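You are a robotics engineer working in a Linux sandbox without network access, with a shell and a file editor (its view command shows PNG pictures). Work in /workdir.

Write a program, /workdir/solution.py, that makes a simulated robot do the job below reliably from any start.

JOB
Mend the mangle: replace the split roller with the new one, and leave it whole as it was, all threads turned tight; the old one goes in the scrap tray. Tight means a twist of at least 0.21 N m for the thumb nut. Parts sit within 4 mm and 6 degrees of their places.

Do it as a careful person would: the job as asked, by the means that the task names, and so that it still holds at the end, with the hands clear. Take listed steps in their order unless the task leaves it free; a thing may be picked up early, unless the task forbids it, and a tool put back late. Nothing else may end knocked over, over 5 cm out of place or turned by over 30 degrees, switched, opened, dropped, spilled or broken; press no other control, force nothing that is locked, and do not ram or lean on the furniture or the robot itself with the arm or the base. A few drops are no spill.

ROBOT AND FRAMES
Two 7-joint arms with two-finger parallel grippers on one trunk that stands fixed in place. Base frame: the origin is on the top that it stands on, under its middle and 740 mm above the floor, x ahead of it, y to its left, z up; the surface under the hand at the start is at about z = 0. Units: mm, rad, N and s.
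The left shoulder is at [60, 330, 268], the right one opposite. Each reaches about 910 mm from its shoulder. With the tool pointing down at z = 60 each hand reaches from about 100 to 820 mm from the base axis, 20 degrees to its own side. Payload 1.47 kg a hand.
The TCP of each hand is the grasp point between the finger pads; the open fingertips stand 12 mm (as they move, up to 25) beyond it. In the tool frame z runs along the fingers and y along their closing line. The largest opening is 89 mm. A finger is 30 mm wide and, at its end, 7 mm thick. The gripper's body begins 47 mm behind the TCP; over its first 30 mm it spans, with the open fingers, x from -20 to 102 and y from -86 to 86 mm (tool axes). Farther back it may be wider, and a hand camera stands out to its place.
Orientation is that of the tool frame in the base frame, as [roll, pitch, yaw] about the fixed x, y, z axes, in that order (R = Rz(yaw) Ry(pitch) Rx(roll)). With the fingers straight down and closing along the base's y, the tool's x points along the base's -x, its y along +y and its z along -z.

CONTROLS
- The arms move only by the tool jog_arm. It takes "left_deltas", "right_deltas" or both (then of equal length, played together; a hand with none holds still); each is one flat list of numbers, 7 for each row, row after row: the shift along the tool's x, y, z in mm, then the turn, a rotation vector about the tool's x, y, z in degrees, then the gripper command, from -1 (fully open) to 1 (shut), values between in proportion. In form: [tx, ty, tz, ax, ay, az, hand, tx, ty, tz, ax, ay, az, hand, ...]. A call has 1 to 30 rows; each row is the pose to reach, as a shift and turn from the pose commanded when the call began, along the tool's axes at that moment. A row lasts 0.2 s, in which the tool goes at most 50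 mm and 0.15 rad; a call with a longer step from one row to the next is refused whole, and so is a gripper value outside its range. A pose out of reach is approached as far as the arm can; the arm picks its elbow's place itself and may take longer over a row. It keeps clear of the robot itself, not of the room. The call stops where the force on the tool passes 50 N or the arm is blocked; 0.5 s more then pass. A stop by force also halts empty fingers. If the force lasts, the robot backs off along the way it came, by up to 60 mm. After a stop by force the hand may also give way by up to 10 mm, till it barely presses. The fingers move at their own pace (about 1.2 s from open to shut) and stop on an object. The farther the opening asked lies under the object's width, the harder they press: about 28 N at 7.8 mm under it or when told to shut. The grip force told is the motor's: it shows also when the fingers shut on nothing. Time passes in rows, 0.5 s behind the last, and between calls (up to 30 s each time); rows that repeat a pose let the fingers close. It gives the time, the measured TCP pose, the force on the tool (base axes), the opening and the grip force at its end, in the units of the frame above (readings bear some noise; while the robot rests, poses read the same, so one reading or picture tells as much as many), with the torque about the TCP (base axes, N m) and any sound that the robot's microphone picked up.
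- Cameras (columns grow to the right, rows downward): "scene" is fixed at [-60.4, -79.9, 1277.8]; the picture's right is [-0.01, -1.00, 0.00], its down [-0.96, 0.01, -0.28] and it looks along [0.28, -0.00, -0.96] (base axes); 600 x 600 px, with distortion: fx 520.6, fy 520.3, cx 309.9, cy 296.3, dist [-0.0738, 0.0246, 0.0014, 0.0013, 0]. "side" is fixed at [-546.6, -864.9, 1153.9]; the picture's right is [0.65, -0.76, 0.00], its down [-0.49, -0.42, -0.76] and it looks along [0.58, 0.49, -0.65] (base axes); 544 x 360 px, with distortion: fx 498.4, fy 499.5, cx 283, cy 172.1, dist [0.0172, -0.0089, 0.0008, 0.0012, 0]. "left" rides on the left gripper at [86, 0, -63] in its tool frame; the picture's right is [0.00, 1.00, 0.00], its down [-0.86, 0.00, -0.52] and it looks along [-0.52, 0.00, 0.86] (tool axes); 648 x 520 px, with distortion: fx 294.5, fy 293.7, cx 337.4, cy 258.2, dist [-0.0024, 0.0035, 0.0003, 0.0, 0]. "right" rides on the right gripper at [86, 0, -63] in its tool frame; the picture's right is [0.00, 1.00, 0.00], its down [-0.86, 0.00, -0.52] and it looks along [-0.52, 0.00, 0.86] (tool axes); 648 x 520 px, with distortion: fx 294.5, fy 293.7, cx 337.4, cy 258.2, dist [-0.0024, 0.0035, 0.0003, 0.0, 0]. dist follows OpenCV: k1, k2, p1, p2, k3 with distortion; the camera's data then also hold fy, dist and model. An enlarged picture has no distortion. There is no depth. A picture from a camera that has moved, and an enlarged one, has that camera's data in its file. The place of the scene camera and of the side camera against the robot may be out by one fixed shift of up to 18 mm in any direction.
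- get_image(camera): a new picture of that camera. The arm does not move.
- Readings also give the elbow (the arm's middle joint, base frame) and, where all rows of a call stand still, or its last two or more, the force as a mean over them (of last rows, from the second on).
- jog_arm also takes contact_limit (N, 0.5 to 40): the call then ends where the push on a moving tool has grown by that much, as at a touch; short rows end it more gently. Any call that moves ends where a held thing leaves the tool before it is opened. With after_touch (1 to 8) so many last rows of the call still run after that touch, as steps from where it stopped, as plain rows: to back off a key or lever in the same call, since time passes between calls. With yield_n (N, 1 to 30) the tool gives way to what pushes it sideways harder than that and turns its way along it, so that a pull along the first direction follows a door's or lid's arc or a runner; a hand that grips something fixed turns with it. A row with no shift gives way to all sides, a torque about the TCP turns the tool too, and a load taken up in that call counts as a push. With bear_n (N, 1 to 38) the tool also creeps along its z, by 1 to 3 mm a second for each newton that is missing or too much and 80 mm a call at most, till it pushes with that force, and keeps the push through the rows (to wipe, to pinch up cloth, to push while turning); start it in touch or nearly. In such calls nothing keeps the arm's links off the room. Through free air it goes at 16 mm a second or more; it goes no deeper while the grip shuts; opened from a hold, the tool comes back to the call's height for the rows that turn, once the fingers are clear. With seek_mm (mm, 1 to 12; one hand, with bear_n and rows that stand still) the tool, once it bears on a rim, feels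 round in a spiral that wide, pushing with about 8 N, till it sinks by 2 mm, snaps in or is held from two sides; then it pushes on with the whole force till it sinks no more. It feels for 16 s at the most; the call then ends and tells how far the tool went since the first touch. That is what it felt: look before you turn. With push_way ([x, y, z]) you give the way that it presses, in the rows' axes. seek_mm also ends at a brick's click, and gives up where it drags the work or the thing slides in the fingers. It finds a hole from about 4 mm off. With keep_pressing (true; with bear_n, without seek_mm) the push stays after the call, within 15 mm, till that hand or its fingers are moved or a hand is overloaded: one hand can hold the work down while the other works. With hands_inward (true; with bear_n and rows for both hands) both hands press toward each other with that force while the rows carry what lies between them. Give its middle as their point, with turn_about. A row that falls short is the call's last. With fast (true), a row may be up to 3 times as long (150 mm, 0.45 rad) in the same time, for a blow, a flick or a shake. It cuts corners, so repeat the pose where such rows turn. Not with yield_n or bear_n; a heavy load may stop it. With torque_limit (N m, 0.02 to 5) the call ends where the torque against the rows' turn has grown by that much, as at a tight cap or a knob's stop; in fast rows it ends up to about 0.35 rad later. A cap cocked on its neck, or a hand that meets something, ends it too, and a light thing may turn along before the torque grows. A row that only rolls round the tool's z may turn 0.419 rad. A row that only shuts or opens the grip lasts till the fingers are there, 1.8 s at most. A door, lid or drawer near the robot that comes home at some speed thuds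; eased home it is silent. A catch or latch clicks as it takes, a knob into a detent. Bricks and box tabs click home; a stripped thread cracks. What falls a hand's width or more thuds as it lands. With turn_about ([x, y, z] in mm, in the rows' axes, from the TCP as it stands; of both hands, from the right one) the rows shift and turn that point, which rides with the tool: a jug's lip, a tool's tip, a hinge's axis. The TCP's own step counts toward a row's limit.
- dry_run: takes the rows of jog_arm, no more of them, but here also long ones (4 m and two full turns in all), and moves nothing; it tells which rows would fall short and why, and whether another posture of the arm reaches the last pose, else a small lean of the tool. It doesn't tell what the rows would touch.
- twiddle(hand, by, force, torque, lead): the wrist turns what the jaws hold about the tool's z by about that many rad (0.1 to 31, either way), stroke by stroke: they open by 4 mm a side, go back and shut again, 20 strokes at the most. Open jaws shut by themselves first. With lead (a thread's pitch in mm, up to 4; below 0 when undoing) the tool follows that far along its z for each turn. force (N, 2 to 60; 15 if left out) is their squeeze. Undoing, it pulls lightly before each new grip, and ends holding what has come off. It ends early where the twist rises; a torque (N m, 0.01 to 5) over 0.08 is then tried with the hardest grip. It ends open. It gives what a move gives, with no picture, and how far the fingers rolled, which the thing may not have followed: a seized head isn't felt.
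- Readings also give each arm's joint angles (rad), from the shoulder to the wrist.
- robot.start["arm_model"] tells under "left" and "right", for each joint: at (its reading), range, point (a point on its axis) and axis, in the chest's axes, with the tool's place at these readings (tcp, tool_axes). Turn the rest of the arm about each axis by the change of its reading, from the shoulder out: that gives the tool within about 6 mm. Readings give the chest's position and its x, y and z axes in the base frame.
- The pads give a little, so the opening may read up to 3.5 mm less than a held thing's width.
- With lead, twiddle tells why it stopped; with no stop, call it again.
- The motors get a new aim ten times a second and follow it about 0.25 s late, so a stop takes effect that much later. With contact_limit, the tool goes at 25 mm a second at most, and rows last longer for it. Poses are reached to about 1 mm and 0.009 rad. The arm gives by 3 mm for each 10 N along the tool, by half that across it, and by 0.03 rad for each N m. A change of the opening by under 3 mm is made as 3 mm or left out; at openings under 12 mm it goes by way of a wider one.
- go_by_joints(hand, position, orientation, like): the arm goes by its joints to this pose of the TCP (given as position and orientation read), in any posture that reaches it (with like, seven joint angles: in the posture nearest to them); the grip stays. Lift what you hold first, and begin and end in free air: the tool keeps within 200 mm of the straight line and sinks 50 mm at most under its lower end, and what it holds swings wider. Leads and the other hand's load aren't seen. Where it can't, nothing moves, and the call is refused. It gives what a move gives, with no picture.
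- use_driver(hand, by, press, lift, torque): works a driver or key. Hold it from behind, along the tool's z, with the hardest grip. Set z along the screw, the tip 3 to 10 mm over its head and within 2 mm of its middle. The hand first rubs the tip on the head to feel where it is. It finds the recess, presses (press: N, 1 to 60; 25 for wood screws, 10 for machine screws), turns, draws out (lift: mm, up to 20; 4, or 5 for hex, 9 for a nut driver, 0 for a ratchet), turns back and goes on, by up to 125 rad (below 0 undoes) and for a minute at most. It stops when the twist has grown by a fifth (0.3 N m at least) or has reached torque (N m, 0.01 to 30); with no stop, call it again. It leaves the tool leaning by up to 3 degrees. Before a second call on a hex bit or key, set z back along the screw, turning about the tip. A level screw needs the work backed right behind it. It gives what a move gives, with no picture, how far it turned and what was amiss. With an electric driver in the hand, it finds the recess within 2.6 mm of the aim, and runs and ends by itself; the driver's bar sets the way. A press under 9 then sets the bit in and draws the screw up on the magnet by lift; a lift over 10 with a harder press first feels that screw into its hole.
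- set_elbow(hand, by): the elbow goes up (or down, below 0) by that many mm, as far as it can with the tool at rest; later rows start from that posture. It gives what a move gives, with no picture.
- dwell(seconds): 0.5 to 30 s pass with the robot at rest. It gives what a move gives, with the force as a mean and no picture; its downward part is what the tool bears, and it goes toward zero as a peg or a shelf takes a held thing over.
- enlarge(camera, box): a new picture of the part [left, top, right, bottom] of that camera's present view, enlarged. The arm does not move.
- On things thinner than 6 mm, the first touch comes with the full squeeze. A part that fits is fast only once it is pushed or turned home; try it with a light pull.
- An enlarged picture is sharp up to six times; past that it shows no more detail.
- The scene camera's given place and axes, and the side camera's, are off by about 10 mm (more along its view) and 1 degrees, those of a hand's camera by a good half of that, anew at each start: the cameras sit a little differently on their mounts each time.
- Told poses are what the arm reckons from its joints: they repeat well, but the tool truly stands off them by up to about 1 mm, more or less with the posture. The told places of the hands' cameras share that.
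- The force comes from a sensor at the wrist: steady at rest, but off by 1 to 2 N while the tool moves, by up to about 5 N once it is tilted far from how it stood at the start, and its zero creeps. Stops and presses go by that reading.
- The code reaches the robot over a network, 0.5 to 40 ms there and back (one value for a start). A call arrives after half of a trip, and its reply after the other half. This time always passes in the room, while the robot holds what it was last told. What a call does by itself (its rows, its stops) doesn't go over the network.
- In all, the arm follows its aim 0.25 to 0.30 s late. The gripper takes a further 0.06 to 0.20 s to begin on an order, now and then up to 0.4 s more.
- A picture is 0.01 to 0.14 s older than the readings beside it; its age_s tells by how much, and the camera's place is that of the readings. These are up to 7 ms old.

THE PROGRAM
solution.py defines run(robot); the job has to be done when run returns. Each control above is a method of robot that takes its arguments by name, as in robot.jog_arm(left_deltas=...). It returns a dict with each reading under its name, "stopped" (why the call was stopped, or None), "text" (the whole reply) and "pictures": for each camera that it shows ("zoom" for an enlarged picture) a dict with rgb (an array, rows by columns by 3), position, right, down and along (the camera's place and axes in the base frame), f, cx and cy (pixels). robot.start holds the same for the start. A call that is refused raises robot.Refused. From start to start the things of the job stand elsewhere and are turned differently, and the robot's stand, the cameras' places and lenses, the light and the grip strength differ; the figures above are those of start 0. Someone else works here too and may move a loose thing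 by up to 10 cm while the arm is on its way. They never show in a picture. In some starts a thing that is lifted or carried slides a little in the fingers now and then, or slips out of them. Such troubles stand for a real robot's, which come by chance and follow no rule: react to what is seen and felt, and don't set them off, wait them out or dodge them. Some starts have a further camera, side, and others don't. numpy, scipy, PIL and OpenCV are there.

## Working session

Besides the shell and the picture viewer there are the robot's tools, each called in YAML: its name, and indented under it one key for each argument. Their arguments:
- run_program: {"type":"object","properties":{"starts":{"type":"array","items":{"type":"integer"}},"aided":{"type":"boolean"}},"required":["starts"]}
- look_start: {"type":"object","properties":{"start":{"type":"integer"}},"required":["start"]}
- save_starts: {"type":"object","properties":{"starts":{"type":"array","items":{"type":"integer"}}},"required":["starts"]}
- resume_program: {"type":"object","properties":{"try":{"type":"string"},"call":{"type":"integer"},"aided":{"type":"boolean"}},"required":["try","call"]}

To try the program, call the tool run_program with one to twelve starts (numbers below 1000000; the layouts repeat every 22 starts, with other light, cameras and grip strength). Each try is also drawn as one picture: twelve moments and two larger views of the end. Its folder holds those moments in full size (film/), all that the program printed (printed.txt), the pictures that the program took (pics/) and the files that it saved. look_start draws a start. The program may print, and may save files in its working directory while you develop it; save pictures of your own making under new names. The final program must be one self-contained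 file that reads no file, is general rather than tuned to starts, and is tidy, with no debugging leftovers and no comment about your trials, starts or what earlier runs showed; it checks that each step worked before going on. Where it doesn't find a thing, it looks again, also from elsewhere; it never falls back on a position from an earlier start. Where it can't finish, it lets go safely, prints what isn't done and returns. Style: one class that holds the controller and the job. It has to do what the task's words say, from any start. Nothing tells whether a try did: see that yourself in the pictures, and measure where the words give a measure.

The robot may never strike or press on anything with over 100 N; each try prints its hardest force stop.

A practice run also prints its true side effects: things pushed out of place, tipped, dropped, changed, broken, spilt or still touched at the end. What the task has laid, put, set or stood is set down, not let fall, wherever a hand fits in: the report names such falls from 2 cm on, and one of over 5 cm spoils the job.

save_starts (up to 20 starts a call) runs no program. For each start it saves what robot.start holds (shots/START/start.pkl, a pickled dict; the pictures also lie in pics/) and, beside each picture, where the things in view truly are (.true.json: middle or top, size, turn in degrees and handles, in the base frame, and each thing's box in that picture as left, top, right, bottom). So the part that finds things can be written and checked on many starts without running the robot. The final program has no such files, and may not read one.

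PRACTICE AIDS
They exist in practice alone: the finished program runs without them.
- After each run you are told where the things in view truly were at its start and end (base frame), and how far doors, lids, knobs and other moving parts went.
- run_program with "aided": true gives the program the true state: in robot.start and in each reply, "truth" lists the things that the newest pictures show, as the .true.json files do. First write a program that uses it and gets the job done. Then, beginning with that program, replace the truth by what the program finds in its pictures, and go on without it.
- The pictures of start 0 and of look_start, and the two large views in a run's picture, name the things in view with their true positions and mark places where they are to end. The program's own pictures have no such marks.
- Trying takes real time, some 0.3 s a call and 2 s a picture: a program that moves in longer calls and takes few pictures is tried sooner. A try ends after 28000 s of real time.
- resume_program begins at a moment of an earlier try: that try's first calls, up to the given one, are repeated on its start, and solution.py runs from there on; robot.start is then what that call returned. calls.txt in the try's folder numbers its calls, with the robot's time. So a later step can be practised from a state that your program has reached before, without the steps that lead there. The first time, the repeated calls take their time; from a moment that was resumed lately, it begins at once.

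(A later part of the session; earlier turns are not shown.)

```bash
cd /workdir; cp -r src /tmp/src_bak4; wc -l src/*; cat src/00_head.py src/10_solids.py src/20_things.py
```

```text
  108 src/00_head.py
   79 src/10_solids.py
   93 src/20_things.py
  175 src/30_vision.py
   92 src/35_search.py
  169 src/40_arms.py
   96 src/50_grips.py
  886 src/60_mender.py
 1698 total
"""Mend the mangle: strip it from the top, change the split roller, build it up again.

Lengths are in mm and angles in rad. Poses are 4 x 4 matrices in the robot's base frame. Parts are found
by fitting their shapes to the edges in the hand cameras' pictures; the arms' ways are tried on a model
of the robot and the table before they are driven.
"""
import itertools
import math
from types import SimpleNamespace as Record

import cv2
import numpy as np
from scipy.optimize import least_squares
from scipy.spatial import ConvexHull
from scipy.spatial.transform import Rotation

DEG = math.pi / 180
HANDS = ("left", "right")
UP = np.array([0.0, 0.0, 1.0])


# ---------------------------------------------------------------------------------------------- poses

def shift(x=0.0, y=0.0, z=0.0):
    pose = np.eye(4)
    pose[:3, 3] = x, y, z
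    return pose


def turn(x=0.0, y=0.0, z=0.0):
    """Pose of a rotation vector."""
    pose = np.eye(4)
    pose[:3, :3] = cv2.Rodrigues(np.array([x, y, z], float))[0]
    return pose


def inverse(pose):
    back = np.eye(4)
    back[:3, :3] = pose[:3, :3].T
    back[:3, 3] = -pose[:3, :3].T @ pose[:3, 3]
    return back


def pose_of(six):
    return shift(*six[:3]) @ turn(*six[3:])


def six_of(pose):
    return np.concatenate([pose[:3, 3], Rotation.from_matrix(pose[:3, :3]).as_rotvec()])


def moved(pose, points):
    return np.asarray(points, float) @ pose[:3, :3].T + pose[:3, 3]


def raised(pose, by):
    return shift(z=by) @ pose


def heading(pose):
    return math.atan2(pose[1, 0], pose[0, 0])


def tilt(pose):
    return math.acos(np.clip(pose[2, 2], -1, 1))


def wrapped(angle):
    return (angle + math.pi) % (2 * math.pi) - math.pi


def upright(x, y, z, yaw):
    return shift(x, y, z) @ turn(z=yaw)


def hanging(x, y, z, yaw):
    """Tool pose with the fingers straight down and the camera's side towards the heading yaw."""
    return upright(x, y, z, yaw) @ turn(x=math.pi)


def gap(a, b):
    """Distance and angle between two poses."""
    six = six_of(inverse(a) @ b)
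    return np.linalg.norm(six[:3]), np.linalg.norm(six[3:])


def between(start, goal, share, turn_share):
    six = six_of(inverse(start) @ goal)
    return start @ pose_of(np.r_[six[:3] * share, six[3:] * turn_share])


def straight(start, goal, step=45.0):
    """Poses along the straight way from start to goal, each within one row of the one before."""
    six = six_of(inverse(start) @ goal)
    count = max(1, math.ceil(np.linalg.norm(six[:3]) / step), math.ceil(np.linalg.norm(six[3:]) / 0.14))
    return [start @ pose_of(six * (index + 1) / count) for index in range(count)]


def adjoint(pose):
    """Carries a small shift and turn from a pose's own axes into the axes that the pose is given in."""
    rotation = pose[:3, :3]
    return np.block([[rotation, cross_matrix(pose[:3, 3]) @ rotation], [np.zeros((3, 3)), rotation]])


def cross_matrix(v):
    return np.array([[0, -v[2], v[1]], [v[2], 0, -v[0]], [-v[1], v[0], 0]])


# --------------------------------------------------------------------------------------------- shapes

def solid(points, colour="any"):
    """Convex body with its face planes, and its edges with the normals of the faces beside them."""
    points = np.asarray(points, float)
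    hull = ConvexHull(points)
    edges = []
    for face, neighbours in enumerate(hull.neighbors):
        for corner, other in enumerate(neighbours):
            normals = hull.equations[[face, other], :3]
            if face < other and normals[0] @ normals[1] < 0.99999:
                edges.append((points[np.delete(hull.simplices[face], corner)], normals))
    corners = points[hull.vertices]
    middle = (corners.min(0) + corners.max(0)) / 2
    return Record(corners=corners, planes=np.unique(hull.equations.round(6), axis=0), edges=edges, middle=middle,
                  radius=np.linalg.norm(corners - middle, axis=1).max(), colour=colour)


def box(xs, ys, zs, colour="any", ease=0.0):
    """Box between two values of each coordinate, its edges rounded with the radius ease."""
    corners = np.array(list(itertools.product(xs, ys, zs)), float)
    if ease:
        outward = np.sign(corners - corners.mean(0))
        bulges = np.r_[np.eye(3), (1 - np.eye(3)) / math.sqrt(2)]
        corners = ((corners - ease * outward)[:, None] + ease * outward[:, None] * bulges).reshape(-1, 3)
    return solid(corners, colour)


def rod(radius, ends, colour="any", axis=2, at=(0, 0), sides=36):
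    """Cylinder along a coordinate axis; at holds its other two coordinates."""
    ring = [(at[0] + radius * math.cos(a), at[1] + radius * math.sin(a)) for a in np.arange(sides) * 2 * math.pi / sides]
    return solid([(*point[:axis], end, *point[axis:]) for point in ring for end in ends], colour)


def depth_in(body, points):
    """How far points lie inside a convex body; below 0 outside."""
    return -(points @ body.planes[:, :3].T + body.planes[:, 3]).max(1)


def shape(solids, spacing, bores=()):
    """A thing made of convex bodies, with points along its edges. A bore (x, y, z, radius) adds the rim of a hole
    in a top face."""
    marks = []
    for body in solids:
        found = []
        for (a, b), normals in body.edges:
            length = np.linalg.norm(b - a)
            count = round(length / spacing + 0.3)
            for share in (np.arange(count) + 0.5) / count:
                found.append([a + share * (b - a), (b - a) / length, *normals])
        found = np.array(found)
        for other in solids:
            if other is not body:
                found = found[depth_in(other, found[:, 0]) < -0.05]
        marks.append(found)
    for x, y, z, radius in bores:
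        marks.append([[(x + radius * math.cos(a), y + radius * math.sin(a), z), (-math.sin(a), math.cos(a), 0), UP, UP]
                      for a in np.arange(16) * math.pi / 8])
    marks = np.concatenate(marks)
    bend = (marks[:, 2] * marks[:, 3]).sum(1)
    return Record(solids=solids, points=marks[:, 0], tangents=marks[:, 1], normals=marks[:, 2:],
                  sharp=(bend < 0.5) | (bend > 0.99999), corners=np.concatenate([body.corners for body in solids]))


def joined(things):
    """One shape made of several, given as (shape, pose)."""
    solids = []
    for form, pose in things:
        for body in form.solids:
            normals = body.planes[:, :3] @ pose[:3, :3].T
            solids.append(Record(planes=np.c_[normals, body.planes[:, 3] - normals @ pose[:3, 3]], radius=body.radius,
                                 middle=moved(pose, body.middle), corners=moved(pose, body.corners), colour=body.colour))
    return Record(solids=solids, corners=np.concatenate([body.corners for body in solids]),
                  points=np.concatenate([moved(pose, form.points) for form, pose in things]),
                  tangents=np.concatenate([form.tangents @ pose[:3, :3].T for form, pose in things]),
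                  normals=np.concatenate([form.normals @ pose[:3, :3].T for form, pose in things]),
                  sharp=np.concatenate([form.sharp for form, _ in things]))


def frame_shape():
    """The mangle's frame with the crank roller: x runs along the rollers, the origin lies on the table."""
    solids = [box((-140, 140), (-70, 70), (0, 12), "blue", ease=2.5), rod(22, (-99.7, 99.7), None, axis=0, at=(0, 85)),
              solid([(x, y, z) for x in (-112, 112) for y, z in ((-42, 39), (42, 39), (0, 56))], None)]
    for end in (1, -1):
        faces = (112 * end, 128 * end)
        solids.append(rod(2.95, (202, 234), None, at=(120 * end, 20 * end), sides=16))
        solids.append(solid([(x, y, z) for x in faces for y, z in ((-60, 12), (60, 12), (-42, 79), (42, 79))], "blue"))
        for side in (1, -1):
            cheek = [(x, side * y, z) for x in faces for y in (7, 33.5) for z in (110, 199)]
            top = [(x, side * y, 202) for x in (112.4 * end, 127.6 * end) for y in (8.8, 30)]
            haunch = [(x, side * y, z) for x in faces for y, z in ((7, 79), (42, 79), (33.5, 110), (7, 110))]
            solids += [solid(cheek + top, "blue"), solid(haunch, "blue")]
    return shape(solids, 4)


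def spring_shape():
    stations = [0, 11, 28, 45, 62, 80, 104, 128]
    solids = [box((-11, 11), (-7.5, 7.5), (7.4, 22.5), ease=0.5)]
    for end, (inner, outer) in itertools.product((1, -1), zip(stations[1:], stations[2:])):
        thickness = 3 * (1 + (outer <= 80) + (outer <= 45))
        solids.append(solid([(end * x, y, 12.5 * max(0, 1 - (x / 104) ** 2) + z)
                             for x in (inner, outer) for y in (-5.9, 5.9) for z in (0, thickness)]))
    return shape(solids, 2.5)


def roller_shape(colour):
    return shape([rod(22, (-99.7, 99.7), colour, axis=0), rod(15.8, (-109.5, 109.5), None, axis=0),
                  rod(6.1, (-136, 136), None, axis=0, sides=16)], 4)


def finger_shape(opening):
    """What the fingers hide from the hand's camera, in the tool's frame."""
    half, tip = opening / 2, fingertip(opening)
    joints = ((16.5, -0.7, 8.5, -30, 1), (17, -0.7, 15, -62, -20), (20, -4, 30, -85, -48))
    fingers = [box((-x, x), (side * (half + inner), side * (half + outer)), (tip + back, tip + front))
               for x, inner, outer, back, front in joints for side in (1, -1)]
    return Record(solids=[*fingers, box((-20, 20), (-50, 50), (-60, -46))])


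def fingertip(opening):
    """How far the fingertips stand beyond the TCP."""
    return math.sqrt(55 ** 2 - (opening / 2 - 9) ** 2) - 30


def kind_of(form, levels, repeat=math.pi, extra=(), tumbles=(), **facts):
    """A kind of thing. It is looked for in slices at the levels, and looks the same after a turn by repeat.
    The boxes round its bodies, and the extra ones, are what the arms keep clear of. Its rests are the poses in
    which it can lie on the table: upright, and after each of the tumbles (degrees about its x and y)."""
    boxes = np.array([(body.corners.min(0), body.corners.max(0)) for body in (*form.solids, *extra)])
    turns = [turn(*np.radians(tumble)) for tumble in ((0, 0), *tumbles)]
    rests = [raised(pose, -moved(pose, form.corners)[:, 2].min()) for pose in turns]
    return Record(form=form, levels=levels, repeat=repeat, boxes=boxes, rests=rests, **facts)


# A part is gripped at its width, at the height pinch over its origin, which then lies depth beyond the TCP. The
# camera's side of the hand points to one of its headings. It enters the mangle with its origin at the height entry.
FRAME = kind_of(frame_shape(), (6, 150, 210), extra=[box((-205, 205), (-20, 20), (15, 105))])
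NUT = kind_of(shape([rod(14.9, (5, 17)), rod(8.2, (0, 5))], 2, bores=[(0, 0, 17, 2.7)]), (11,), repeat=0,
              tumbles=((90, 0), (180, 0)), width=30, weight=0.6, pinch=11, depth=17, headings=(0,), along=0, entry=234, play=0.5)
BAR = kind_of(shape([box((-104, 104), (-18, 18), (0, 16), "wood", ease=1.75),
                     *(box((101.1 * end, 139 * end), (-33, 33), (0, 16), "wood") for end in (1, -1))],
                    3, bores=[(120, 20, 16, 3.55), (-120, -20, 16, 3.55)]), (8,),
              width=36, weight=1.6, pinch=8, depth=19, headings=(0, math.pi), along=32, entry=234, play=0.6)
SPRING = kind_of(spring_shape(), (2, 8, 14), tumbles=((90, 0),),
                 width=15, weight=1.35, pinch=15, depth=16, headings=(0, math.pi), along=0, entry=202, play=1.2)
BLOCK = kind_of(shape([box((-9.1, 9.1), (-5.8, 5.8), (0, 43.8), ease=0.5), box((-14.4, -9.1), (-14.9, 14.9), (20, 44), ease=0.5),
                       box((9.1, 14.6), (-14.9, 14.9), (20, 52), ease=0.5)], 1.5), (10, 35), repeat=2 * math.pi,
                tumbles=((90, 0), (-90, 0), (0, 90), (0, -90), (0, -161.2)), width=29, weight=1.3, pinch=38, depth=18,
                headings=(math.pi / 2, -math.pi / 2), along=0, entry=202, play=1.2)
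ROLLER = kind_of(roller_shape("pale"), (0,),
                 width=44, weight=6.0, pinch=0, depth=12, headings=(0, math.pi), along=0, entry=208, play=2.2)
TRAY = kind_of(shape([box((-155, 155), (-55, 55), (0, 4), "pale"),
                      *(box((-155, 155), (52 * side, 55 * side), (4, 30)) for side in (1, -1)),
                      *(box((152 * end, 155 * end), (-52, 52), (4, 30)) for end in (1, -1))], 5), (3,))
REST = kind_of(shape([box((-130, 130), (-30, 30), (0, 8), "wood"),
                      *(box((114 * end, 126 * end), (-20, 20), (8, 37), "wood") for end in (1, -1))], 5), (6,))
LEAFLET = kind_of(shape([solid([(x, y + thick, z) for x in (-210, 210) for y, z in ((-96, 0), (84, 265)) for thick in (0, 12)],
                               "pale")], 8), (25, 130, 240), repeat=2 * math.pi)
LEAFLET.boxes = np.array([((-215, 0.68 * z - 102, 0), (215, 102, z + 45)) for z in range(0, 265, 45)])

STACK = (("first thumb nut", NUT, upright(120, 20, 218, 0)),
         ("second thumb nut", NUT, upright(-120, -20, 218, math.pi)),
         ("top bar", BAR, shift(z=202)),
         ("leaf spring", SPRING, shift(z=178)),
         ("first bearing block", BLOCK, shift(120, 0, 134)),
         ("second bearing block", BLOCK, upright(-120, 0, 134, math.pi)))
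ROLLER_SEAT = shift(z=128.6)
TRAY_SEAT = shift(z=26)
THREAD_TURNS, THREAD_PITCH = 6.0, 1.0
TIGHT_TWIST, WANTED_TWIST = 0.21, 0.28
```

```bash
cd /workdir; cat src/30_vision.py src/35_search.py
```

```text
# --------------------------------------------------------------------------------------------- vision

def camera_of(picture):
    """The told pose of a picture's camera."""
    pose = shift(*picture["position"])
    pose[:3, :3] = Rotation.from_matrix(np.array([picture[axis] for axis in ("right", "down", "along")]).T).as_matrix()
    return pose


def view_of(picture):
    """A picture without distortion."""
    rgb = np.ascontiguousarray(picture["rgb"][:, :, :3], np.uint8)
    lens = np.array([[picture["f"], 0, picture["cx"]], [0, picture.get("fy", picture["f"]), picture["cy"]], [0, 0, 1.0]])
    if np.any(picture.get("dist", 0)):
        maps = cv2.initUndistortRectifyMap(lens, np.array(picture["dist"], float), None, lens, rgb.shape[1::-1], cv2.CV_32F)
        rgb = cv2.remap(rgb, *maps, cv2.INTER_CUBIC, borderMode=cv2.BORDER_REPLICATE)
    tone = np.sqrt(cv2.GaussianBlur(rgb.astype(np.float32), (0, 0), 0.7) + 12) * 22
    return Record(rgb=rgb, tone=tone, lens=lens, size=np.array(rgb.shape[1::-1]))


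def project(view, points):
    """Pixels and depths of points."""
    local = moved(inverse(view.pose), points)
    depth = local[..., 2]
    return local[..., :2] / np.maximum(depth, 1)[..., None] * view.lens[[0, 1], [0, 1]] + view.lens[:2, 2], depth


def in_picture(view, points, border=2):
    pixels, depth = project(view, points)
    return (depth > 20) & (pixels >= border).all(-1) & (pixels <= view.size - 1 - border).all(-1)


def hidden(eye, points, things):
    """Which points are hidden from the eye by things, given as (shape, pose)."""
    covered = np.zeros(len(points), bool)
    for form, pose in things:
        back = inverse(pose)
        start, rays = moved(back, eye), (points - eye) @ back[:3, :3].T
        lengths = np.linalg.norm(rays, axis=1)
        for body in form.solids:
            offset = body.middle - start
            near = np.flatnonzero(~covered & (offset @ offset - (rays @ offset / lengths) ** 2 < body.radius ** 2))
            if len(near):
                speed = rays[near] @ body.planes[:, :3].T
                speed[np.abs(speed) < 1e-9] = 1e-9
                cross = -(body.planes[:, :3] @ start + body.planes[:, 3]) / speed
                enter = np.where(speed < 0, cross, 0).max(1)
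                leave = np.minimum(np.where(speed > 0, cross, 1).min(1), 1)
                covered[near[(leave - enter) * lengths[near] > 0.6]] = True
    return covered


def behind_robot(view, points):
    rays, centres = points - view.pose[:3, 3], view.balls.centres - view.pose[:3, 3]
    lengths = np.linalg.norm(rays, axis=1, keepdims=True)
    along = np.clip(rays @ centres.T / lengths, 0, lengths)
    return ((centres ** 2).sum(1) - 2 * along * (rays @ centres.T) / lengths + along ** 2 < view.balls.radii ** 2).any(1)


def visible_edges(view, form, pose, others=()):
    """The edge points of a shape that a view shows, and the direction across the edge in the picture."""
    eye = moved(inverse(pose), view.pose[:3, 3])
    sight = eye - form.points
    facing = np.einsum("nij,nj->ni", form.normals, sight / np.linalg.norm(sight, axis=1)[:, None])
    outline = (facing[:, 0] > 0) != (facing[:, 1] > 0)
    index = np.flatnonzero(outline | form.sharp & (facing.min(1) > 0.1))
    points = moved(pose, form.points[index])
    keep = in_picture(view, points, 4)
    index, points = index[keep], points[keep]
    keep = ~hidden(view.pose[:3, 3], points, [(form, pose), *others, *view.covers]) & ~behind_robot(view, points)
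    index, points = index[keep], points[keep]
    pixels = project(view, points)[0]
    along = project(view, points + 0.1 * form.tangents[index] @ pose[:3, :3].T)[0] - pixels
    along /= np.linalg.norm(along, axis=1)[:, None] + 1e-12
    return Record(index=index, points=points, pixels=pixels, along=along, across=along[:, ::-1] * [1, -1],
                  outline=outline[index])


def edge_profiles(view, edges, reach):
    """Strength of the change of colour across each edge point, at offsets from -reach to reach pixels."""
    steps = np.arange(-reach - 1, reach + 2)
    line = edges.pixels[:, None] + edges.across[:, None] * steps[None, :, None]
    colours = sum(cv2.remap(view.tone, (line + edges.along[:, None] * side).astype(np.float32), None, cv2.INTER_LINEAR,
                            borderMode=cv2.BORDER_REPLICATE) for side in (-2, -1, 0, 1, 2)) / 5
    return np.linalg.norm(colours[:, 2:] - colours[:, :-2], axis=2) / 2


def edge_peaks(profiles):
    """Offsets and strengths of the three strongest edges in each profile."""
    left, middle, right = profiles[:, :-2], profiles[:, 1:-1], profiles[:, 2:]
    peaks = np.where((middle > left) & (middle >= right), middle, 0)
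    offsets = np.arange(peaks.shape[1]) - peaks.shape[1] // 2 + 0.5 * (left - right) / np.minimum(left + right - 2 * middle, -1e-6)
    best = np.argsort(-peaks, axis=1)[:, :3]
    return np.take_along_axis(offsets, best, 1), np.take_along_axis(peaks, best, 1)


def edge_slopes(view, edges, pivot):
    """How many pixels each edge point moves across its edge for a small shift and turn in the pivot's axes."""
    local = moved(inverse(view.pose), edges.points)
    focal = view.lens[[0, 1], [0, 1]] * edges.across / local[:, 2:]
    slope = np.c_[focal, -(focal * local[:, :2]).sum(1) / local[:, 2]] @ view.pose[:3, :3].T @ pivot[:3, :3]
    return np.c_[slope, np.cross(moved(inverse(pivot), edges.points), slope)]


def sweep_edges(views, form, pose, pivot, spread, others):
    """The shift and turn within about the spread that lays most edge points on edges of the pictures."""
    tables = []
    for view in views:
        edges = visible_edges(view, form, pose, others)
        if len(edges.index) >= 8:
            slopes = edge_slopes(view, edges, pivot) * spread
            reach = int(np.clip(2 * np.median(np.linalg.norm(slopes, axis=1)) + 3, 4, 70))
            strength = edge_profiles(view, edges, reach)
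            strength = strength / (strength + 0.5 * strength.max(1, keepdims=True) + 6) * (0.5 + edges.outline[:, None])
            every = 1 + len(slopes) // 300
            tables.append((slopes[::every], strength[::every].astype(np.float32), reach))
    random = np.random.default_rng(0)
    best = np.zeros((1, 6))
    for scale, count in ((0.8, 3000), (0.35, 1500), (0.15, 1000), (0.06, 600)) if tables else ():
        tries = np.r_[best, best[random.integers(len(best), size=count)] + random.normal(size=(count, 6)) * scale]
        score = -0.004 * (tries ** 2).sum(1)
        for slopes, strength, reach in tables:
            soft = cv2.GaussianBlur(strength, (0, 1), max(0.5, 0.16 * scale * reach))
            soft -= soft.mean(1, keepdims=True)
            soft[:, [0, -1]] = 0
            columns = np.clip(np.rint(tries @ slopes.T).astype(int) + reach, 0, 2 * reach)
            score += soft[np.arange(len(slopes)), columns].mean(1) / len(tables)
        best = tries[np.argsort(-score)[:max(1, count // 100)]]
    return best[0] * spread


def fit_pose(views, form, pose, spread, pivot=None, others=(), sweep=True):
    """Lay a shape on the edges in the views. The spread tells how far the pose may be off, as a shift along and a
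    turn about the axes of the pivot. Gives the pose, the share of the outline that lies on edges, how many points
    of the outline are in sight, and the information matrix of the fit."""
    pivot = shift(*pose[:3, 3]) if pivot is None else pivot
    spread = np.asarray(spread, float) + 1e-6
    inner = inverse(pivot) @ pose
    six = sweep_edges(views, form, pose, pivot, spread, others) if sweep else np.zeros(6)
    fit = Record(pose=pose, share=0.0, count=0, information=np.eye(6) * 1e-9, places=np.zeros((0, 3)), hits=np.zeros(0))
    for width in (3.0, 2.0, 1.2, 0.8, 0.8):
        pose = pivot @ pose_of(six) @ inner
        rows = []
        for number, view in enumerate(views):
            edges = visible_edges(view, form, pose, others)
            if len(edges.index):
                rows.append((edge_slopes(view, edges, pivot @ shift(*six[:3])), edges.outline,
                             np.c_[edges.pixels, np.full(len(edges.index), 100 * number)],
                             *edge_peaks(edge_profiles(view, edges, int(2.5 * width) + 2))))
        if not rows:
            return fit
        slopes, outline, places, offsets, strengths = (np.concatenate(column) for column in zip(*rows))
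        trust = np.clip((strengths - 2) / 8, 0, 1) * np.sqrt(strengths / (strengths.max(1, keepdims=True) + 1e-6))
        step = np.zeros(6)
        for _ in range(4):
            weights = trust * np.exp(-0.5 * ((offsets - (slopes @ step)[:, None]) / width) ** 2)
            pick = weights.argmax(1)[:, None]
            miss = np.take_along_axis(offsets, pick, 1)[:, 0]
            weight = np.take_along_axis(weights, pick, 1)[:, 0] * np.where(outline, 1.0, 0.4)
            information = slopes.T @ (slopes * weight[:, None]) * 0.5
            step = np.linalg.solve(information + np.diag(spread ** -2.0), slopes.T @ (weight * miss) * 0.5 - six / spread ** 2)
        six = six_of(shift(*(six + step)[:3]) @ turn(*step[3:]) @ turn(*six[3:]))
        hits = ((np.abs(offsets - (slopes @ step)[:, None]) < 1.0) & (strengths > 4)).any(1)
        fit = Record(pose=pivot @ pose_of(six) @ inner, share=hits[outline].sum() / max(1, outline.sum()),
                     count=int(outline.sum()), information=information, places=places, hits=hits)
    return fit


def outdoes(fit, rival):
    """Whether a fit is better than a rival, judged only by the edge points in which the two differ."""
    apart = np.linalg.norm(fit.places[:, None] - rival.places, axis=2) > 2.5
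    own, other = fit.hits[apart.all(1)], rival.hits[apart.all(0)]
    return own.sum() / (len(own) + 4) > other.sum() / (len(other) + 4) + 0.05




def colour_masks(view):
    """Sort the pixels by their colour against the table's, which is the greenest large area."""
    logs = np.log(cv2.GaussianBlur(view.rgb.astype(np.float32), (0, 0), 1.0) + 6)
    tints = logs @ np.array([[1, 0, 0], [-1, -1, 1], [0, 1, 0]], np.float32)
    some = tints[::4, ::4].reshape(-1, 3)
    some = some[some[:, 2] >= np.percentile(some[:, 2], 20)]
    green = -some[:, 0] - 0.45 * some[:, 1]
    table = np.median(some[green >= np.percentile(green, 85)], axis=0)
    for _ in range(3):
        apart = np.abs(some - table)[:, :2].max(1)
        table = np.median(some[apart <= apart.min() + 0.05], axis=0)
    red, blue, light = np.moveaxis(tints - table, 2, 0)
    bare = (np.hypot(red, blue) < 0.08) & (light > -0.7)
    masks = {"table": bare, "any": ~bare, "blue": (blue - 1.5 * red > 0.2) & (light < -0.2), "wood": (red > 0.1) & (blue < 0.06),
             "pale": (red > 0.04) & (red < 0.22) & (blue > 0.07) & (blue < 0.3) & (light > -0.6)}
    return {colour: mask.astype(np.uint8) for colour, mask in masks.items()}


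def unhidden(view, things):
    """Mask of the pixels that show neither the robot nor the things, given as (shape, pose)."""
    mask = np.ones(view.rgb.shape[:2], np.uint8)
    for pixel, depth, radius in zip(*project(view, view.balls.centres), view.balls.radii):
        if depth > radius + 30:
            cv2.circle(mask, tuple(pixel.astype(int).tolist()), int(1.25 * radius * view.lens[0, 0] / depth), 0, -1)
    for form, pose in (*things, *view.covers):
        for body in form.solids:
            pixels, depth = project(view, moved(pose, body.corners))
            if (depth > 5).sum() > 2:
                cv2.fillConvexPoly(mask, cv2.convexHull(pixels[depth > 5].astype(np.int32)), 0)
    return cv2.erode(mask, np.ones((5, 5), np.uint8))


def share_beside_table(views, form, pose, others):
    """The share of a shape's outline that has the bare table beside it in the views."""
    flags = [False]
    for view in views:
        edges = visible_edges(view, form, pose, others)
        pixels = edges.pixels + np.multiply.outer((-3, 3), edges.across)
        columns, rows = np.rint(pixels[:, edges.outline]).astype(int).T
        flags += list(view.colours["table"][rows, columns].any(1))
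    return np.mean(flags)


def grid_of(xs, ys):
    return np.dstack([*np.meshgrid(xs, ys), np.zeros((len(ys), len(xs)))])


def colour_counts(views, masks, colour, points):
    """How many views show each point of a grid, and how many of them show it in the colour."""
    seen, hits = np.zeros((2, *points.shape[:2]), np.float32)
    for view, mask in zip(views, masks):
        pixels, depth = project(view, points)
        states = cv2.remap(mask * (1 + view.colours[colour]), pixels.astype(np.float32), None, cv2.INTER_NEAREST) * (depth > 20)
        seen += states > 0
        hits += states > 1
    return seen, hits


def likely_poses(views, masks, kind, form, lying, grid, allowed):
    """Where on the grid a shape that lies this way matches the colours in the views best: (score, pose), best first."""
    cell = grid[0, 1, 0] - grid[0, 0, 0]
    corners = moved(lying, form.corners)
    steps = np.arange(-1, 1.001, 1 / (np.abs(corners[:, :2]).max() * 1.15 // cell + 6))
    steps *= cell / (steps[1] - steps[0])
    patch, layers = grid_of(steps, steps), []
    for z in moved(lying, [(0, 0, level) for level in kind.levels])[:, 2]:
        local = moved(inverse(lying), patch.reshape(-1, 3) + z * UP)
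        for colour in {body.colour for body in form.solids} - {None}:
            inside = np.any([depth_in(body, local) > -cell / 3 for body in form.solids if body.colour == colour], axis=0)
            if inside.any():
                inside = inside.reshape(patch.shape[:2]).astype(np.float32)
                ring = cv2.dilate(inside, np.ones((9, 9))) - cv2.dilate(inside, np.ones((3, 3)))
                seen, hits = colour_counts(views, masks, colour, grid + z * UP)
                layers.append(((hits - seen / 2) / (seen + 0.2), inside / inside.sum() - ring / ring.sum()))
    best, yaws = np.full(grid.shape[:2], -1.0), np.zeros(grid.shape[:2])
    for yaw in np.arange(0, (2 * math.pi if tilt(lying) > 0.5 else kind.repeat) + 1e-3, 6 * DEG):
        spin = cv2.getRotationMatrix2D((len(steps) // 2,) * 2, -yaw / DEG, 1)
        score = sum(cv2.filter2D(evidence, -1, cv2.warpAffine(kernel, spin, kernel.shape), borderType=cv2.BORDER_CONSTANT)
                    for evidence, kernel in layers) / len(layers)
        yaws[score > best] = yaw
        best = np.maximum(best, score)
    best[~allowed] = -1
    found = []
    while len(found) < 3 and best.max() > max([0.15] + [0.6 * score for score, _ in found]):
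        peak = np.unravel_index(best.argmax(), best.shape)
        found.append((best[peak], upright(*grid[peak], yaws[peak]) @ lying))
        best[np.linalg.norm(grid - grid[peak], axis=2) < 10 * cell] = -1
    return found
```

```bash
cd /workdir; cat src/40_arms.py src/50_grips.py
```

```text
# ----------------------------------------------------------------------------------------------- arms

# Capsules round the right arm with its joints at zero, from the shoulder; the left arm is its mirror image.
LINK_CAPSULES = ((0, (0, 0, -215), (0, 0, 0), 54), (1, (0, 0, 0), (0, 80, 0), 54), (1, (0, 85, 0), (0, 85, 125), 48),
                 (1, (0, 40, 125), (0, 0, 125), 48), (1, (0, 0, 175), (0, 0, 225), 48), (2, (52, 10, 293), (52, -80, 293), 52),
                 (3, (26, -90, 330), (-25, -90, 400), 46), (3, (-25, -45, 400), (-25, 0, 400), 48),
                 (3, (-25, 0, 450), (-25, 0, 500), 47), (4, (-25, -55, 555), (-25, -65, 635), 42),
                 (5, (-25, 15, 635), (-101, 0, 625), 45), (5, (-101, 0, 670), (-101, 0, 720), 44))
SWIVELS = (0.0, 0.7, -0.7, 1.3, -1.3)
MAST_CAPSULES = (((0, 0, 30), (0, 0, 60), 52), ((-70, 0, 110), (60, 0, 110), 34), ((-10, 0, 135), (-165, 0, 650), 29),
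                 ((-140, 0, 720), (-100, 0, 830), 90))


def balls_along(start, end, radius):
    count = math.ceil(math.dist(start, end) / (1.1 * radius)) + 1
    return [(*centre, radius) for centre in np.linspace(start, end, count)]


def hand_balls(opening):
    """Rows of x, y, z, radius that cover the gripper and its camera, in the tool's frame."""
    half, tip = opening / 2, fingertip(opening)
    balls = [(0, 0, -128, 40), (0, 0, -67, 20), (86, 0, -64, 17), (74, 0, -92, 14), (58, 0, -120, 14)]
    for side in (1, -1):
        balls += [(0, side * 18, -100, 36), (0, side * 30, -67, 20), (0, side * (half + 22), tip - 70, 20)]
        balls += [(x, side * (half + 7), tip - 38, 8) for x in (-8, 8)]
        balls += [(x, side * (half + 3.5), tip - back, 3.5) for x in (-11.5, 0, 11.5) for back in (3.5, 18)]
    return np.array(balls)


def link_poses(arm, angles):
    """For rows of joint angles: how each of the seven links has moved from where it is with all joints at zero."""
    angles = np.asarray(angles, float)[..., None, None]
    links = np.eye(4) + np.sin(angles) * arm.twists + (1 - np.cos(angles)) * (arm.twists @ arm.twists)
    for joint in range(1, 7):
        links[..., joint, :, :] = links[..., joint - 1, :, :] @ links[..., joint, :, :]
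    return links


def twists_of(points, axes):
    twists = np.zeros((7, 4, 4))
    for twist, point, axis in zip(twists, points, axes):
        twist[:3, :3] = cross_matrix(axis)
        twist[:3, 3] = np.cross(point, axis)
    return twists


def arm_of(model, chest):
    """The robot's own arm model, turned back to where all joints stand at zero."""
    points, axes = moved(chest, model["point"]), np.array(model["axis"], float) @ chest[:3, :3].T
    axes /= np.linalg.norm(axes, axis=1)[:, None]
    tool = shift(*model["tcp"])
    tool[:3, :3] = Rotation.from_matrix(np.array(model["tool_axes"]).T).as_matrix()
    links = link_poses(Record(twists=twists_of(points, axes)), -np.array(model["at"]))
    points = np.array([moved(link, point) for link, point in zip(links, points)])
    axes = np.einsum("nij,nj->ni", links[:, :3, :3], axes)
    mirror = round(axes[0, 2])
    balls = np.array([(link, *ball) for link, *capsule in LINK_CAPSULES for ball in balls_along(*capsule)])
    balls[:, 1:4] = balls[:, 1:4] * (1, mirror, 1) + points[1]
    limits = np.array(model["range"], float).T + [[0.06], [-0.06]]
    limits[0, 3] = 0.62  # short of the stretched elbow
    return Record(points=points, axes=axes, twists=twists_of(points, axes), tool=links[6] @ chest @ tool, limits=limits,
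                  shoulder=points[1], mirror=mirror, balls=balls)


def arm_balls(arm, angles, carried):
    """The balls of an arm at rows of joint angles, with the carried ones that are given in the tool's frame."""
    balls = np.r_[arm.balls, np.c_[np.full(len(carried), 6), moved(arm.tool, carried[:, :3]), carried[:, 3]]]
    links, owners = link_poses(arm, angles), balls[:, 0].astype(int)
    centres = [balls[owners == link, 1:4] @ np.swapaxes(links[..., link, :3, :3], -1, -2) + links[..., link, None, :3, 3]
               for link in range(7)]
    return Record(centres=np.concatenate(centres, axis=-2), radii=balls[:, 4], links=owners)


def room_to_boxes(centres, radii, boxes, pose):
    """Distance from balls to the nearest of some boxes; it is exact only where it is small."""
    def distance(points, low, high):
        return np.linalg.norm(np.maximum(np.maximum(low - points, points - high), 0), axis=-1)

    local = moved(inverse(pose), centres)
    room = distance(local, boxes[:, 0].min(0), boxes[:, 1].max(0))
    near = room - radii < 40
    room[near] = distance(local[near][:, None], boxes[:, 0], boxes[:, 1]).min(1)
    return room - radii


def room_to_balls(centres, radii, others, other_radii):
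    """Least distance between two sets of balls, for each row of them."""
    squares = (centres ** 2).sum(-1)[..., None] + (others ** 2).sum(-1)[..., None, :] - 2 * centres @ np.swapaxes(others, -1, -2)
    return (np.sqrt(np.maximum(squares, 0)) - radii[:, None] - other_radii).min((-1, -2))


def step_towards(arm, angles, goals):
    """One step of least joint motion, as the robot takes it, and whether the goals were all but reached before it."""
    links = link_poses(arm, angles)
    tools = links[:, 6] @ arm.tool
    axes = np.einsum("njab,jb->nja", links[:, :, :3, :3], arm.axes)
    points = np.einsum("njab,jb->nja", links[:, :, :3, :3], arm.points) + links[:, :, :3, 3]
    slopes = np.concatenate([np.cross(axes, tools[:, None, :3, 3] - points) / 300, axes], axis=2)
    turns = Rotation.from_matrix(goals[:, :3, :3] @ np.swapaxes(tools[:, :3, :3], 1, 2)).as_rotvec()
    miss = np.c_[(goals[:, :3, 3] - tools[:, :3, 3]) / 300, turns]
    step = (slopes @ np.linalg.solve(np.swapaxes(slopes, 1, 2) @ slopes + 1e-4 * np.eye(6), miss[..., None]))[..., 0]
    step *= 0.4 / np.maximum(np.abs(step).max(1, keepdims=True), 0.4)
    return angles + step, np.abs(miss).max(1) < 0.01


def within_limits(arm, angles):
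    return ((angles > arm.limits[0]) & (angles < arm.limits[1])).all(-1)


def follow(arm, starts, paths):
    """The joint angles along paths of tool poses, and which of the poses are reached."""
    longest = max(map(len, paths))
    paths = np.array([[*path, *[path[-1]] * (longest - len(path))] for path in paths])
    angles, trace = np.broadcast_to(starts, (len(paths), 7)), []
    for goals in np.swapaxes(paths, 0, 1):
        for _ in range(3):
            angles, reached = step_towards(arm, angles, goals)
        trace.append((angles, reached & within_limits(arm, angles)))
    return [np.stack(column, axis=1) for column in zip(*trace)]


def postures(arm, goals, swivel):
    """Elbow-up joint angles for tool poses, with the elbow swung sideways by about the swivel, and which are reached."""
    goals = np.array(goals)
    angles = np.tile([0.0, 0.0, 0.0, 1.6, 0.0, 1.54, 0.0], (len(goals), 1))
    angles[:, 0] = arm.mirror * np.arctan2(goals[:, 1, 3] - arm.shoulder[1], goals[:, 0, 3] - arm.shoulder[0]) + swivel
    angles[:, 2] = -swivel
    rolls = np.swapaxes(link_poses(arm, angles)[:, 6] @ arm.tool, 1, 2) @ goals
    angles[:, 6] = np.arctan2(rolls[:, 1, 0], rolls[:, 0, 0]) * (arm.axes[6] @ arm.tool[:3, 2])
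    for _ in range(12):
        angles, reached = step_towards(arm, angles, goals)
    angles[:, 6] = wrapped(angles[:, 6])
    return angles, reached & within_limits(arm, angles)


def awkwardness(arm, angles):
    """About how many seconds of detour it is worth to avoid a posture."""
    spare = np.minimum(angles - arm.limits[0], arm.limits[1] - angles).min(-1)
    return 2.5 * np.maximum(np.abs(angles[..., 2]) - 0.5, 0) ** 2 + 8 * np.maximum(0.3 - spare, 0)


def routes(arm, start, goal):
    """Ways of the tool from start to goal: up, round the arm's base and down, with the hand turning either way."""
    offsets = np.array([start[:2, 3], goal[:2, 3]]) - arm.shoulder[:2]
    radii, bearings = np.hypot(*offsets.T), np.arctan2(offsets[:, 1], offsets[:, 0])
    change = Rotation.from_matrix(goal[:3, :3] @ start[:3, :3].T)
    yaw = wrapped(2 * math.atan2(*change.as_quat()[2:]))
    lean = (Rotation.from_rotvec(-yaw * UP) * change).as_rotvec()
    length = math.hypot(radii[1] - radii[0], radii.max() * (bearings[1] - bearings[0]))
    lowest = max(start[2, 3], goal[2, 3])
    found = []
    for height, (up, down), swing in itertools.product({lowest, max(lowest, 335), max(lowest, 400)}, ((0, 1), (0.3, 0.7), (0, 0.3), (0.7, 1)),
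                                                       (yaw, yaw - math.copysign(2 * math.pi, yaw))):
        knots = np.array([(0, start[2, 3]), (up, height), (down, height), (1, goal[2, 3])])
        stops = [knots[-1:]]
        for a, b in zip(knots[-2::-1], knots[:0:-1]):
            share, rise = b - a
            rows = max(math.hypot(share * length, rise) / 44, share * (abs(swing) + np.linalg.norm(lean)) / 0.14)
            stops.insert(0, np.linspace(a, b, math.ceil(rows), endpoint=False))
        shares, heights = np.concatenate([knots[:1], np.concatenate(stops)[1:-1], knots[-1:]])[1:].T
        path = np.tile(np.eye(4), (len(shares), 1, 1))
        spins = Rotation.from_rotvec(np.outer(shares, swing * UP)) * Rotation.from_rotvec(np.outer(shares, lean))
        radius, bearing = np.interp(shares, (0, 1), radii), np.interp(shares, (0, 1), bearings)
        path[:, :3, :3] = spins.as_matrix() @ start[:3, :3]
        path[:, :3, 3] = np.c_[arm.shoulder[0] + radius * np.cos(bearing), arm.shoulder[1] + radius * np.sin(bearing), heights]
        found.append(list(path))
    return found


# ---------------------------------------------------------------------------------------------- grips

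def grips_of(kind, tilted):
    """Tool poses in a part's own frame with what each costs: the plain ones, or also those that lean along the part."""
    pitches = np.array([0, 12, -12, 24, -24, 36, 48]) * DEG if tilted else (0,)
    offsets = (0, -18, -36, 18) if tilted and kind is ROLLER else (0,)
    return [(hanging(0, 0, kind.pinch, yaw) @ shift(x=kind.along + offset) @ turn(y=pitch) @ shift(z=-kind.depth - 10 * abs(pitch)),
             6 * abs(pitch) + abs(offset) / 9) for yaw, pitch, offset in itertools.product(kind.headings, pitches, offsets)]


def is_workable(kind, tool, room):
    """Whether a hand points down enough to work on the table, with its closing line level and some room under it."""
    if tool[2, 2] > -0.55 or abs(tool[2, 1]) > 0.1:
        return False
    balls = hand_balls(kind.width)
    return (moved(tool, balls[:, :3])[:, 2] - balls[:, 3]).min() > room


def best_rest(kind, grip, room=-3.5):
    """The most upright way in which a part can be set down with a grip."""
    return min(kind.rests, key=lambda rest: tilt(rest) + 10 * (not is_workable(kind, rest @ grip, room)))


def righting_grips(kind, pose):
    """Tool poses in the frame of a toppled part. Those cost least with which it can be set down most upright.
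    The spring can't be: it is taken by the clip's top and bottom, and goes into the mangle from a level hand."""
    if kind is SPRING:
        lying = shift(z=kind.pinch) @ turn(x=-math.pi / 2)
        return [(lying @ hanging(0, 0, 0, yaw) @ turn(y=pitch) @ shift(z=-19.5 - 14 * abs(pitch)), 6 * abs(pitch))
                for pitch, yaw in itertools.product(np.radians([0, 15, -15, 30]), kind.headings)]
    grips = []
    for yaw, pitch in itertools.product(np.arange(4) * 90 * DEG, np.arange(5, 360, 10) * DEG):
        centred = hanging(0, 0, kind.pinch - 3 * (kind is BLOCK), yaw) @ turn(y=pitch)
        for offset, depth in itertools.product((0, 5, 11), (20, 22.5)) if (pose @ centred)[2, 0] > -0.1 else ():
            grip = centred @ shift(x=offset, z=-depth)
            if is_workable(kind, pose @ grip, 1.5):
                grips.append((grip, 15 * tilt(best_rest(kind, grip, -1)) + offset / 10 + (depth - 20) / 2))
    return sorted(grips, key=lambda entry: entry[1])


def same_poses(kind, pose, tilted):
    """The poses that a round part may as well be said to have, with what it costs to take it so."""
    if kind is NUT:
        return [(pose @ turn(z=angle), 0) for angle in np.arange(12) * 30 * DEG]
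    if kind is ROLLER and tilted:
        return [(pose @ turn(x=angle), 6 * abs(angle)) for angle in np.arange(-4, 5) * 8 * DEG]
    return [(pose, 0)]


def aligned(kind, pose, like):
    """A round part's pose, spun about its own axis to be most like another."""
    if kind is NUT:
        return pose @ turn(z=heading(inverse(pose) @ like))
    return pose


def is_near(kind, a, b, distance, angle):
    apart = gap(a, aligned(kind, b, a))
    return apart[0] < distance and apart[1] < angle


def same_seats(kind, seat):
    """The poses that are as good as a part's seat."""
    return [seat @ turn(z=angle) for angle in np.arange(0, 6.2, kind.repeat or 30 * DEG)]


def backed(tool, by):
    """A tool pose drawn back as steeply as the fingers slide along what lies between them."""
    way = UP - tool[2, 1] * tool[:3, 1] - tool[2, 1] ** 2 * tool[:3, 2]
    return shift(*way * by / np.linalg.norm(way)) @ tool


def is_long(kind):
    return bool(kind.boxes[:, 1, 0].max() > 100)


def hover_height(kind):
    """The height of a part's origin at which it passes clear over the studs."""
    return 254 - kind.boxes[:, 0, 2].min()


def viewpoint(target, yaw, height):
    """The hanging tool pose at a height from which the hand's camera looks at a point."""
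    return hanging(target[0], target[1], height, yaw) @ shift(x=0.6 * (height + 63 - target[2]) - 86)


def travel_time(start, goal):
    distance, angle = gap(start, goal)
    return max(distance / 220, angle / 0.7)


def crowding(room, wanted):
    """Cost of a narrow place; endless where there is no room."""
    return np.where(room > 0, 4 * np.maximum(1 - room / wanted, 0) ** 2, np.inf)
```

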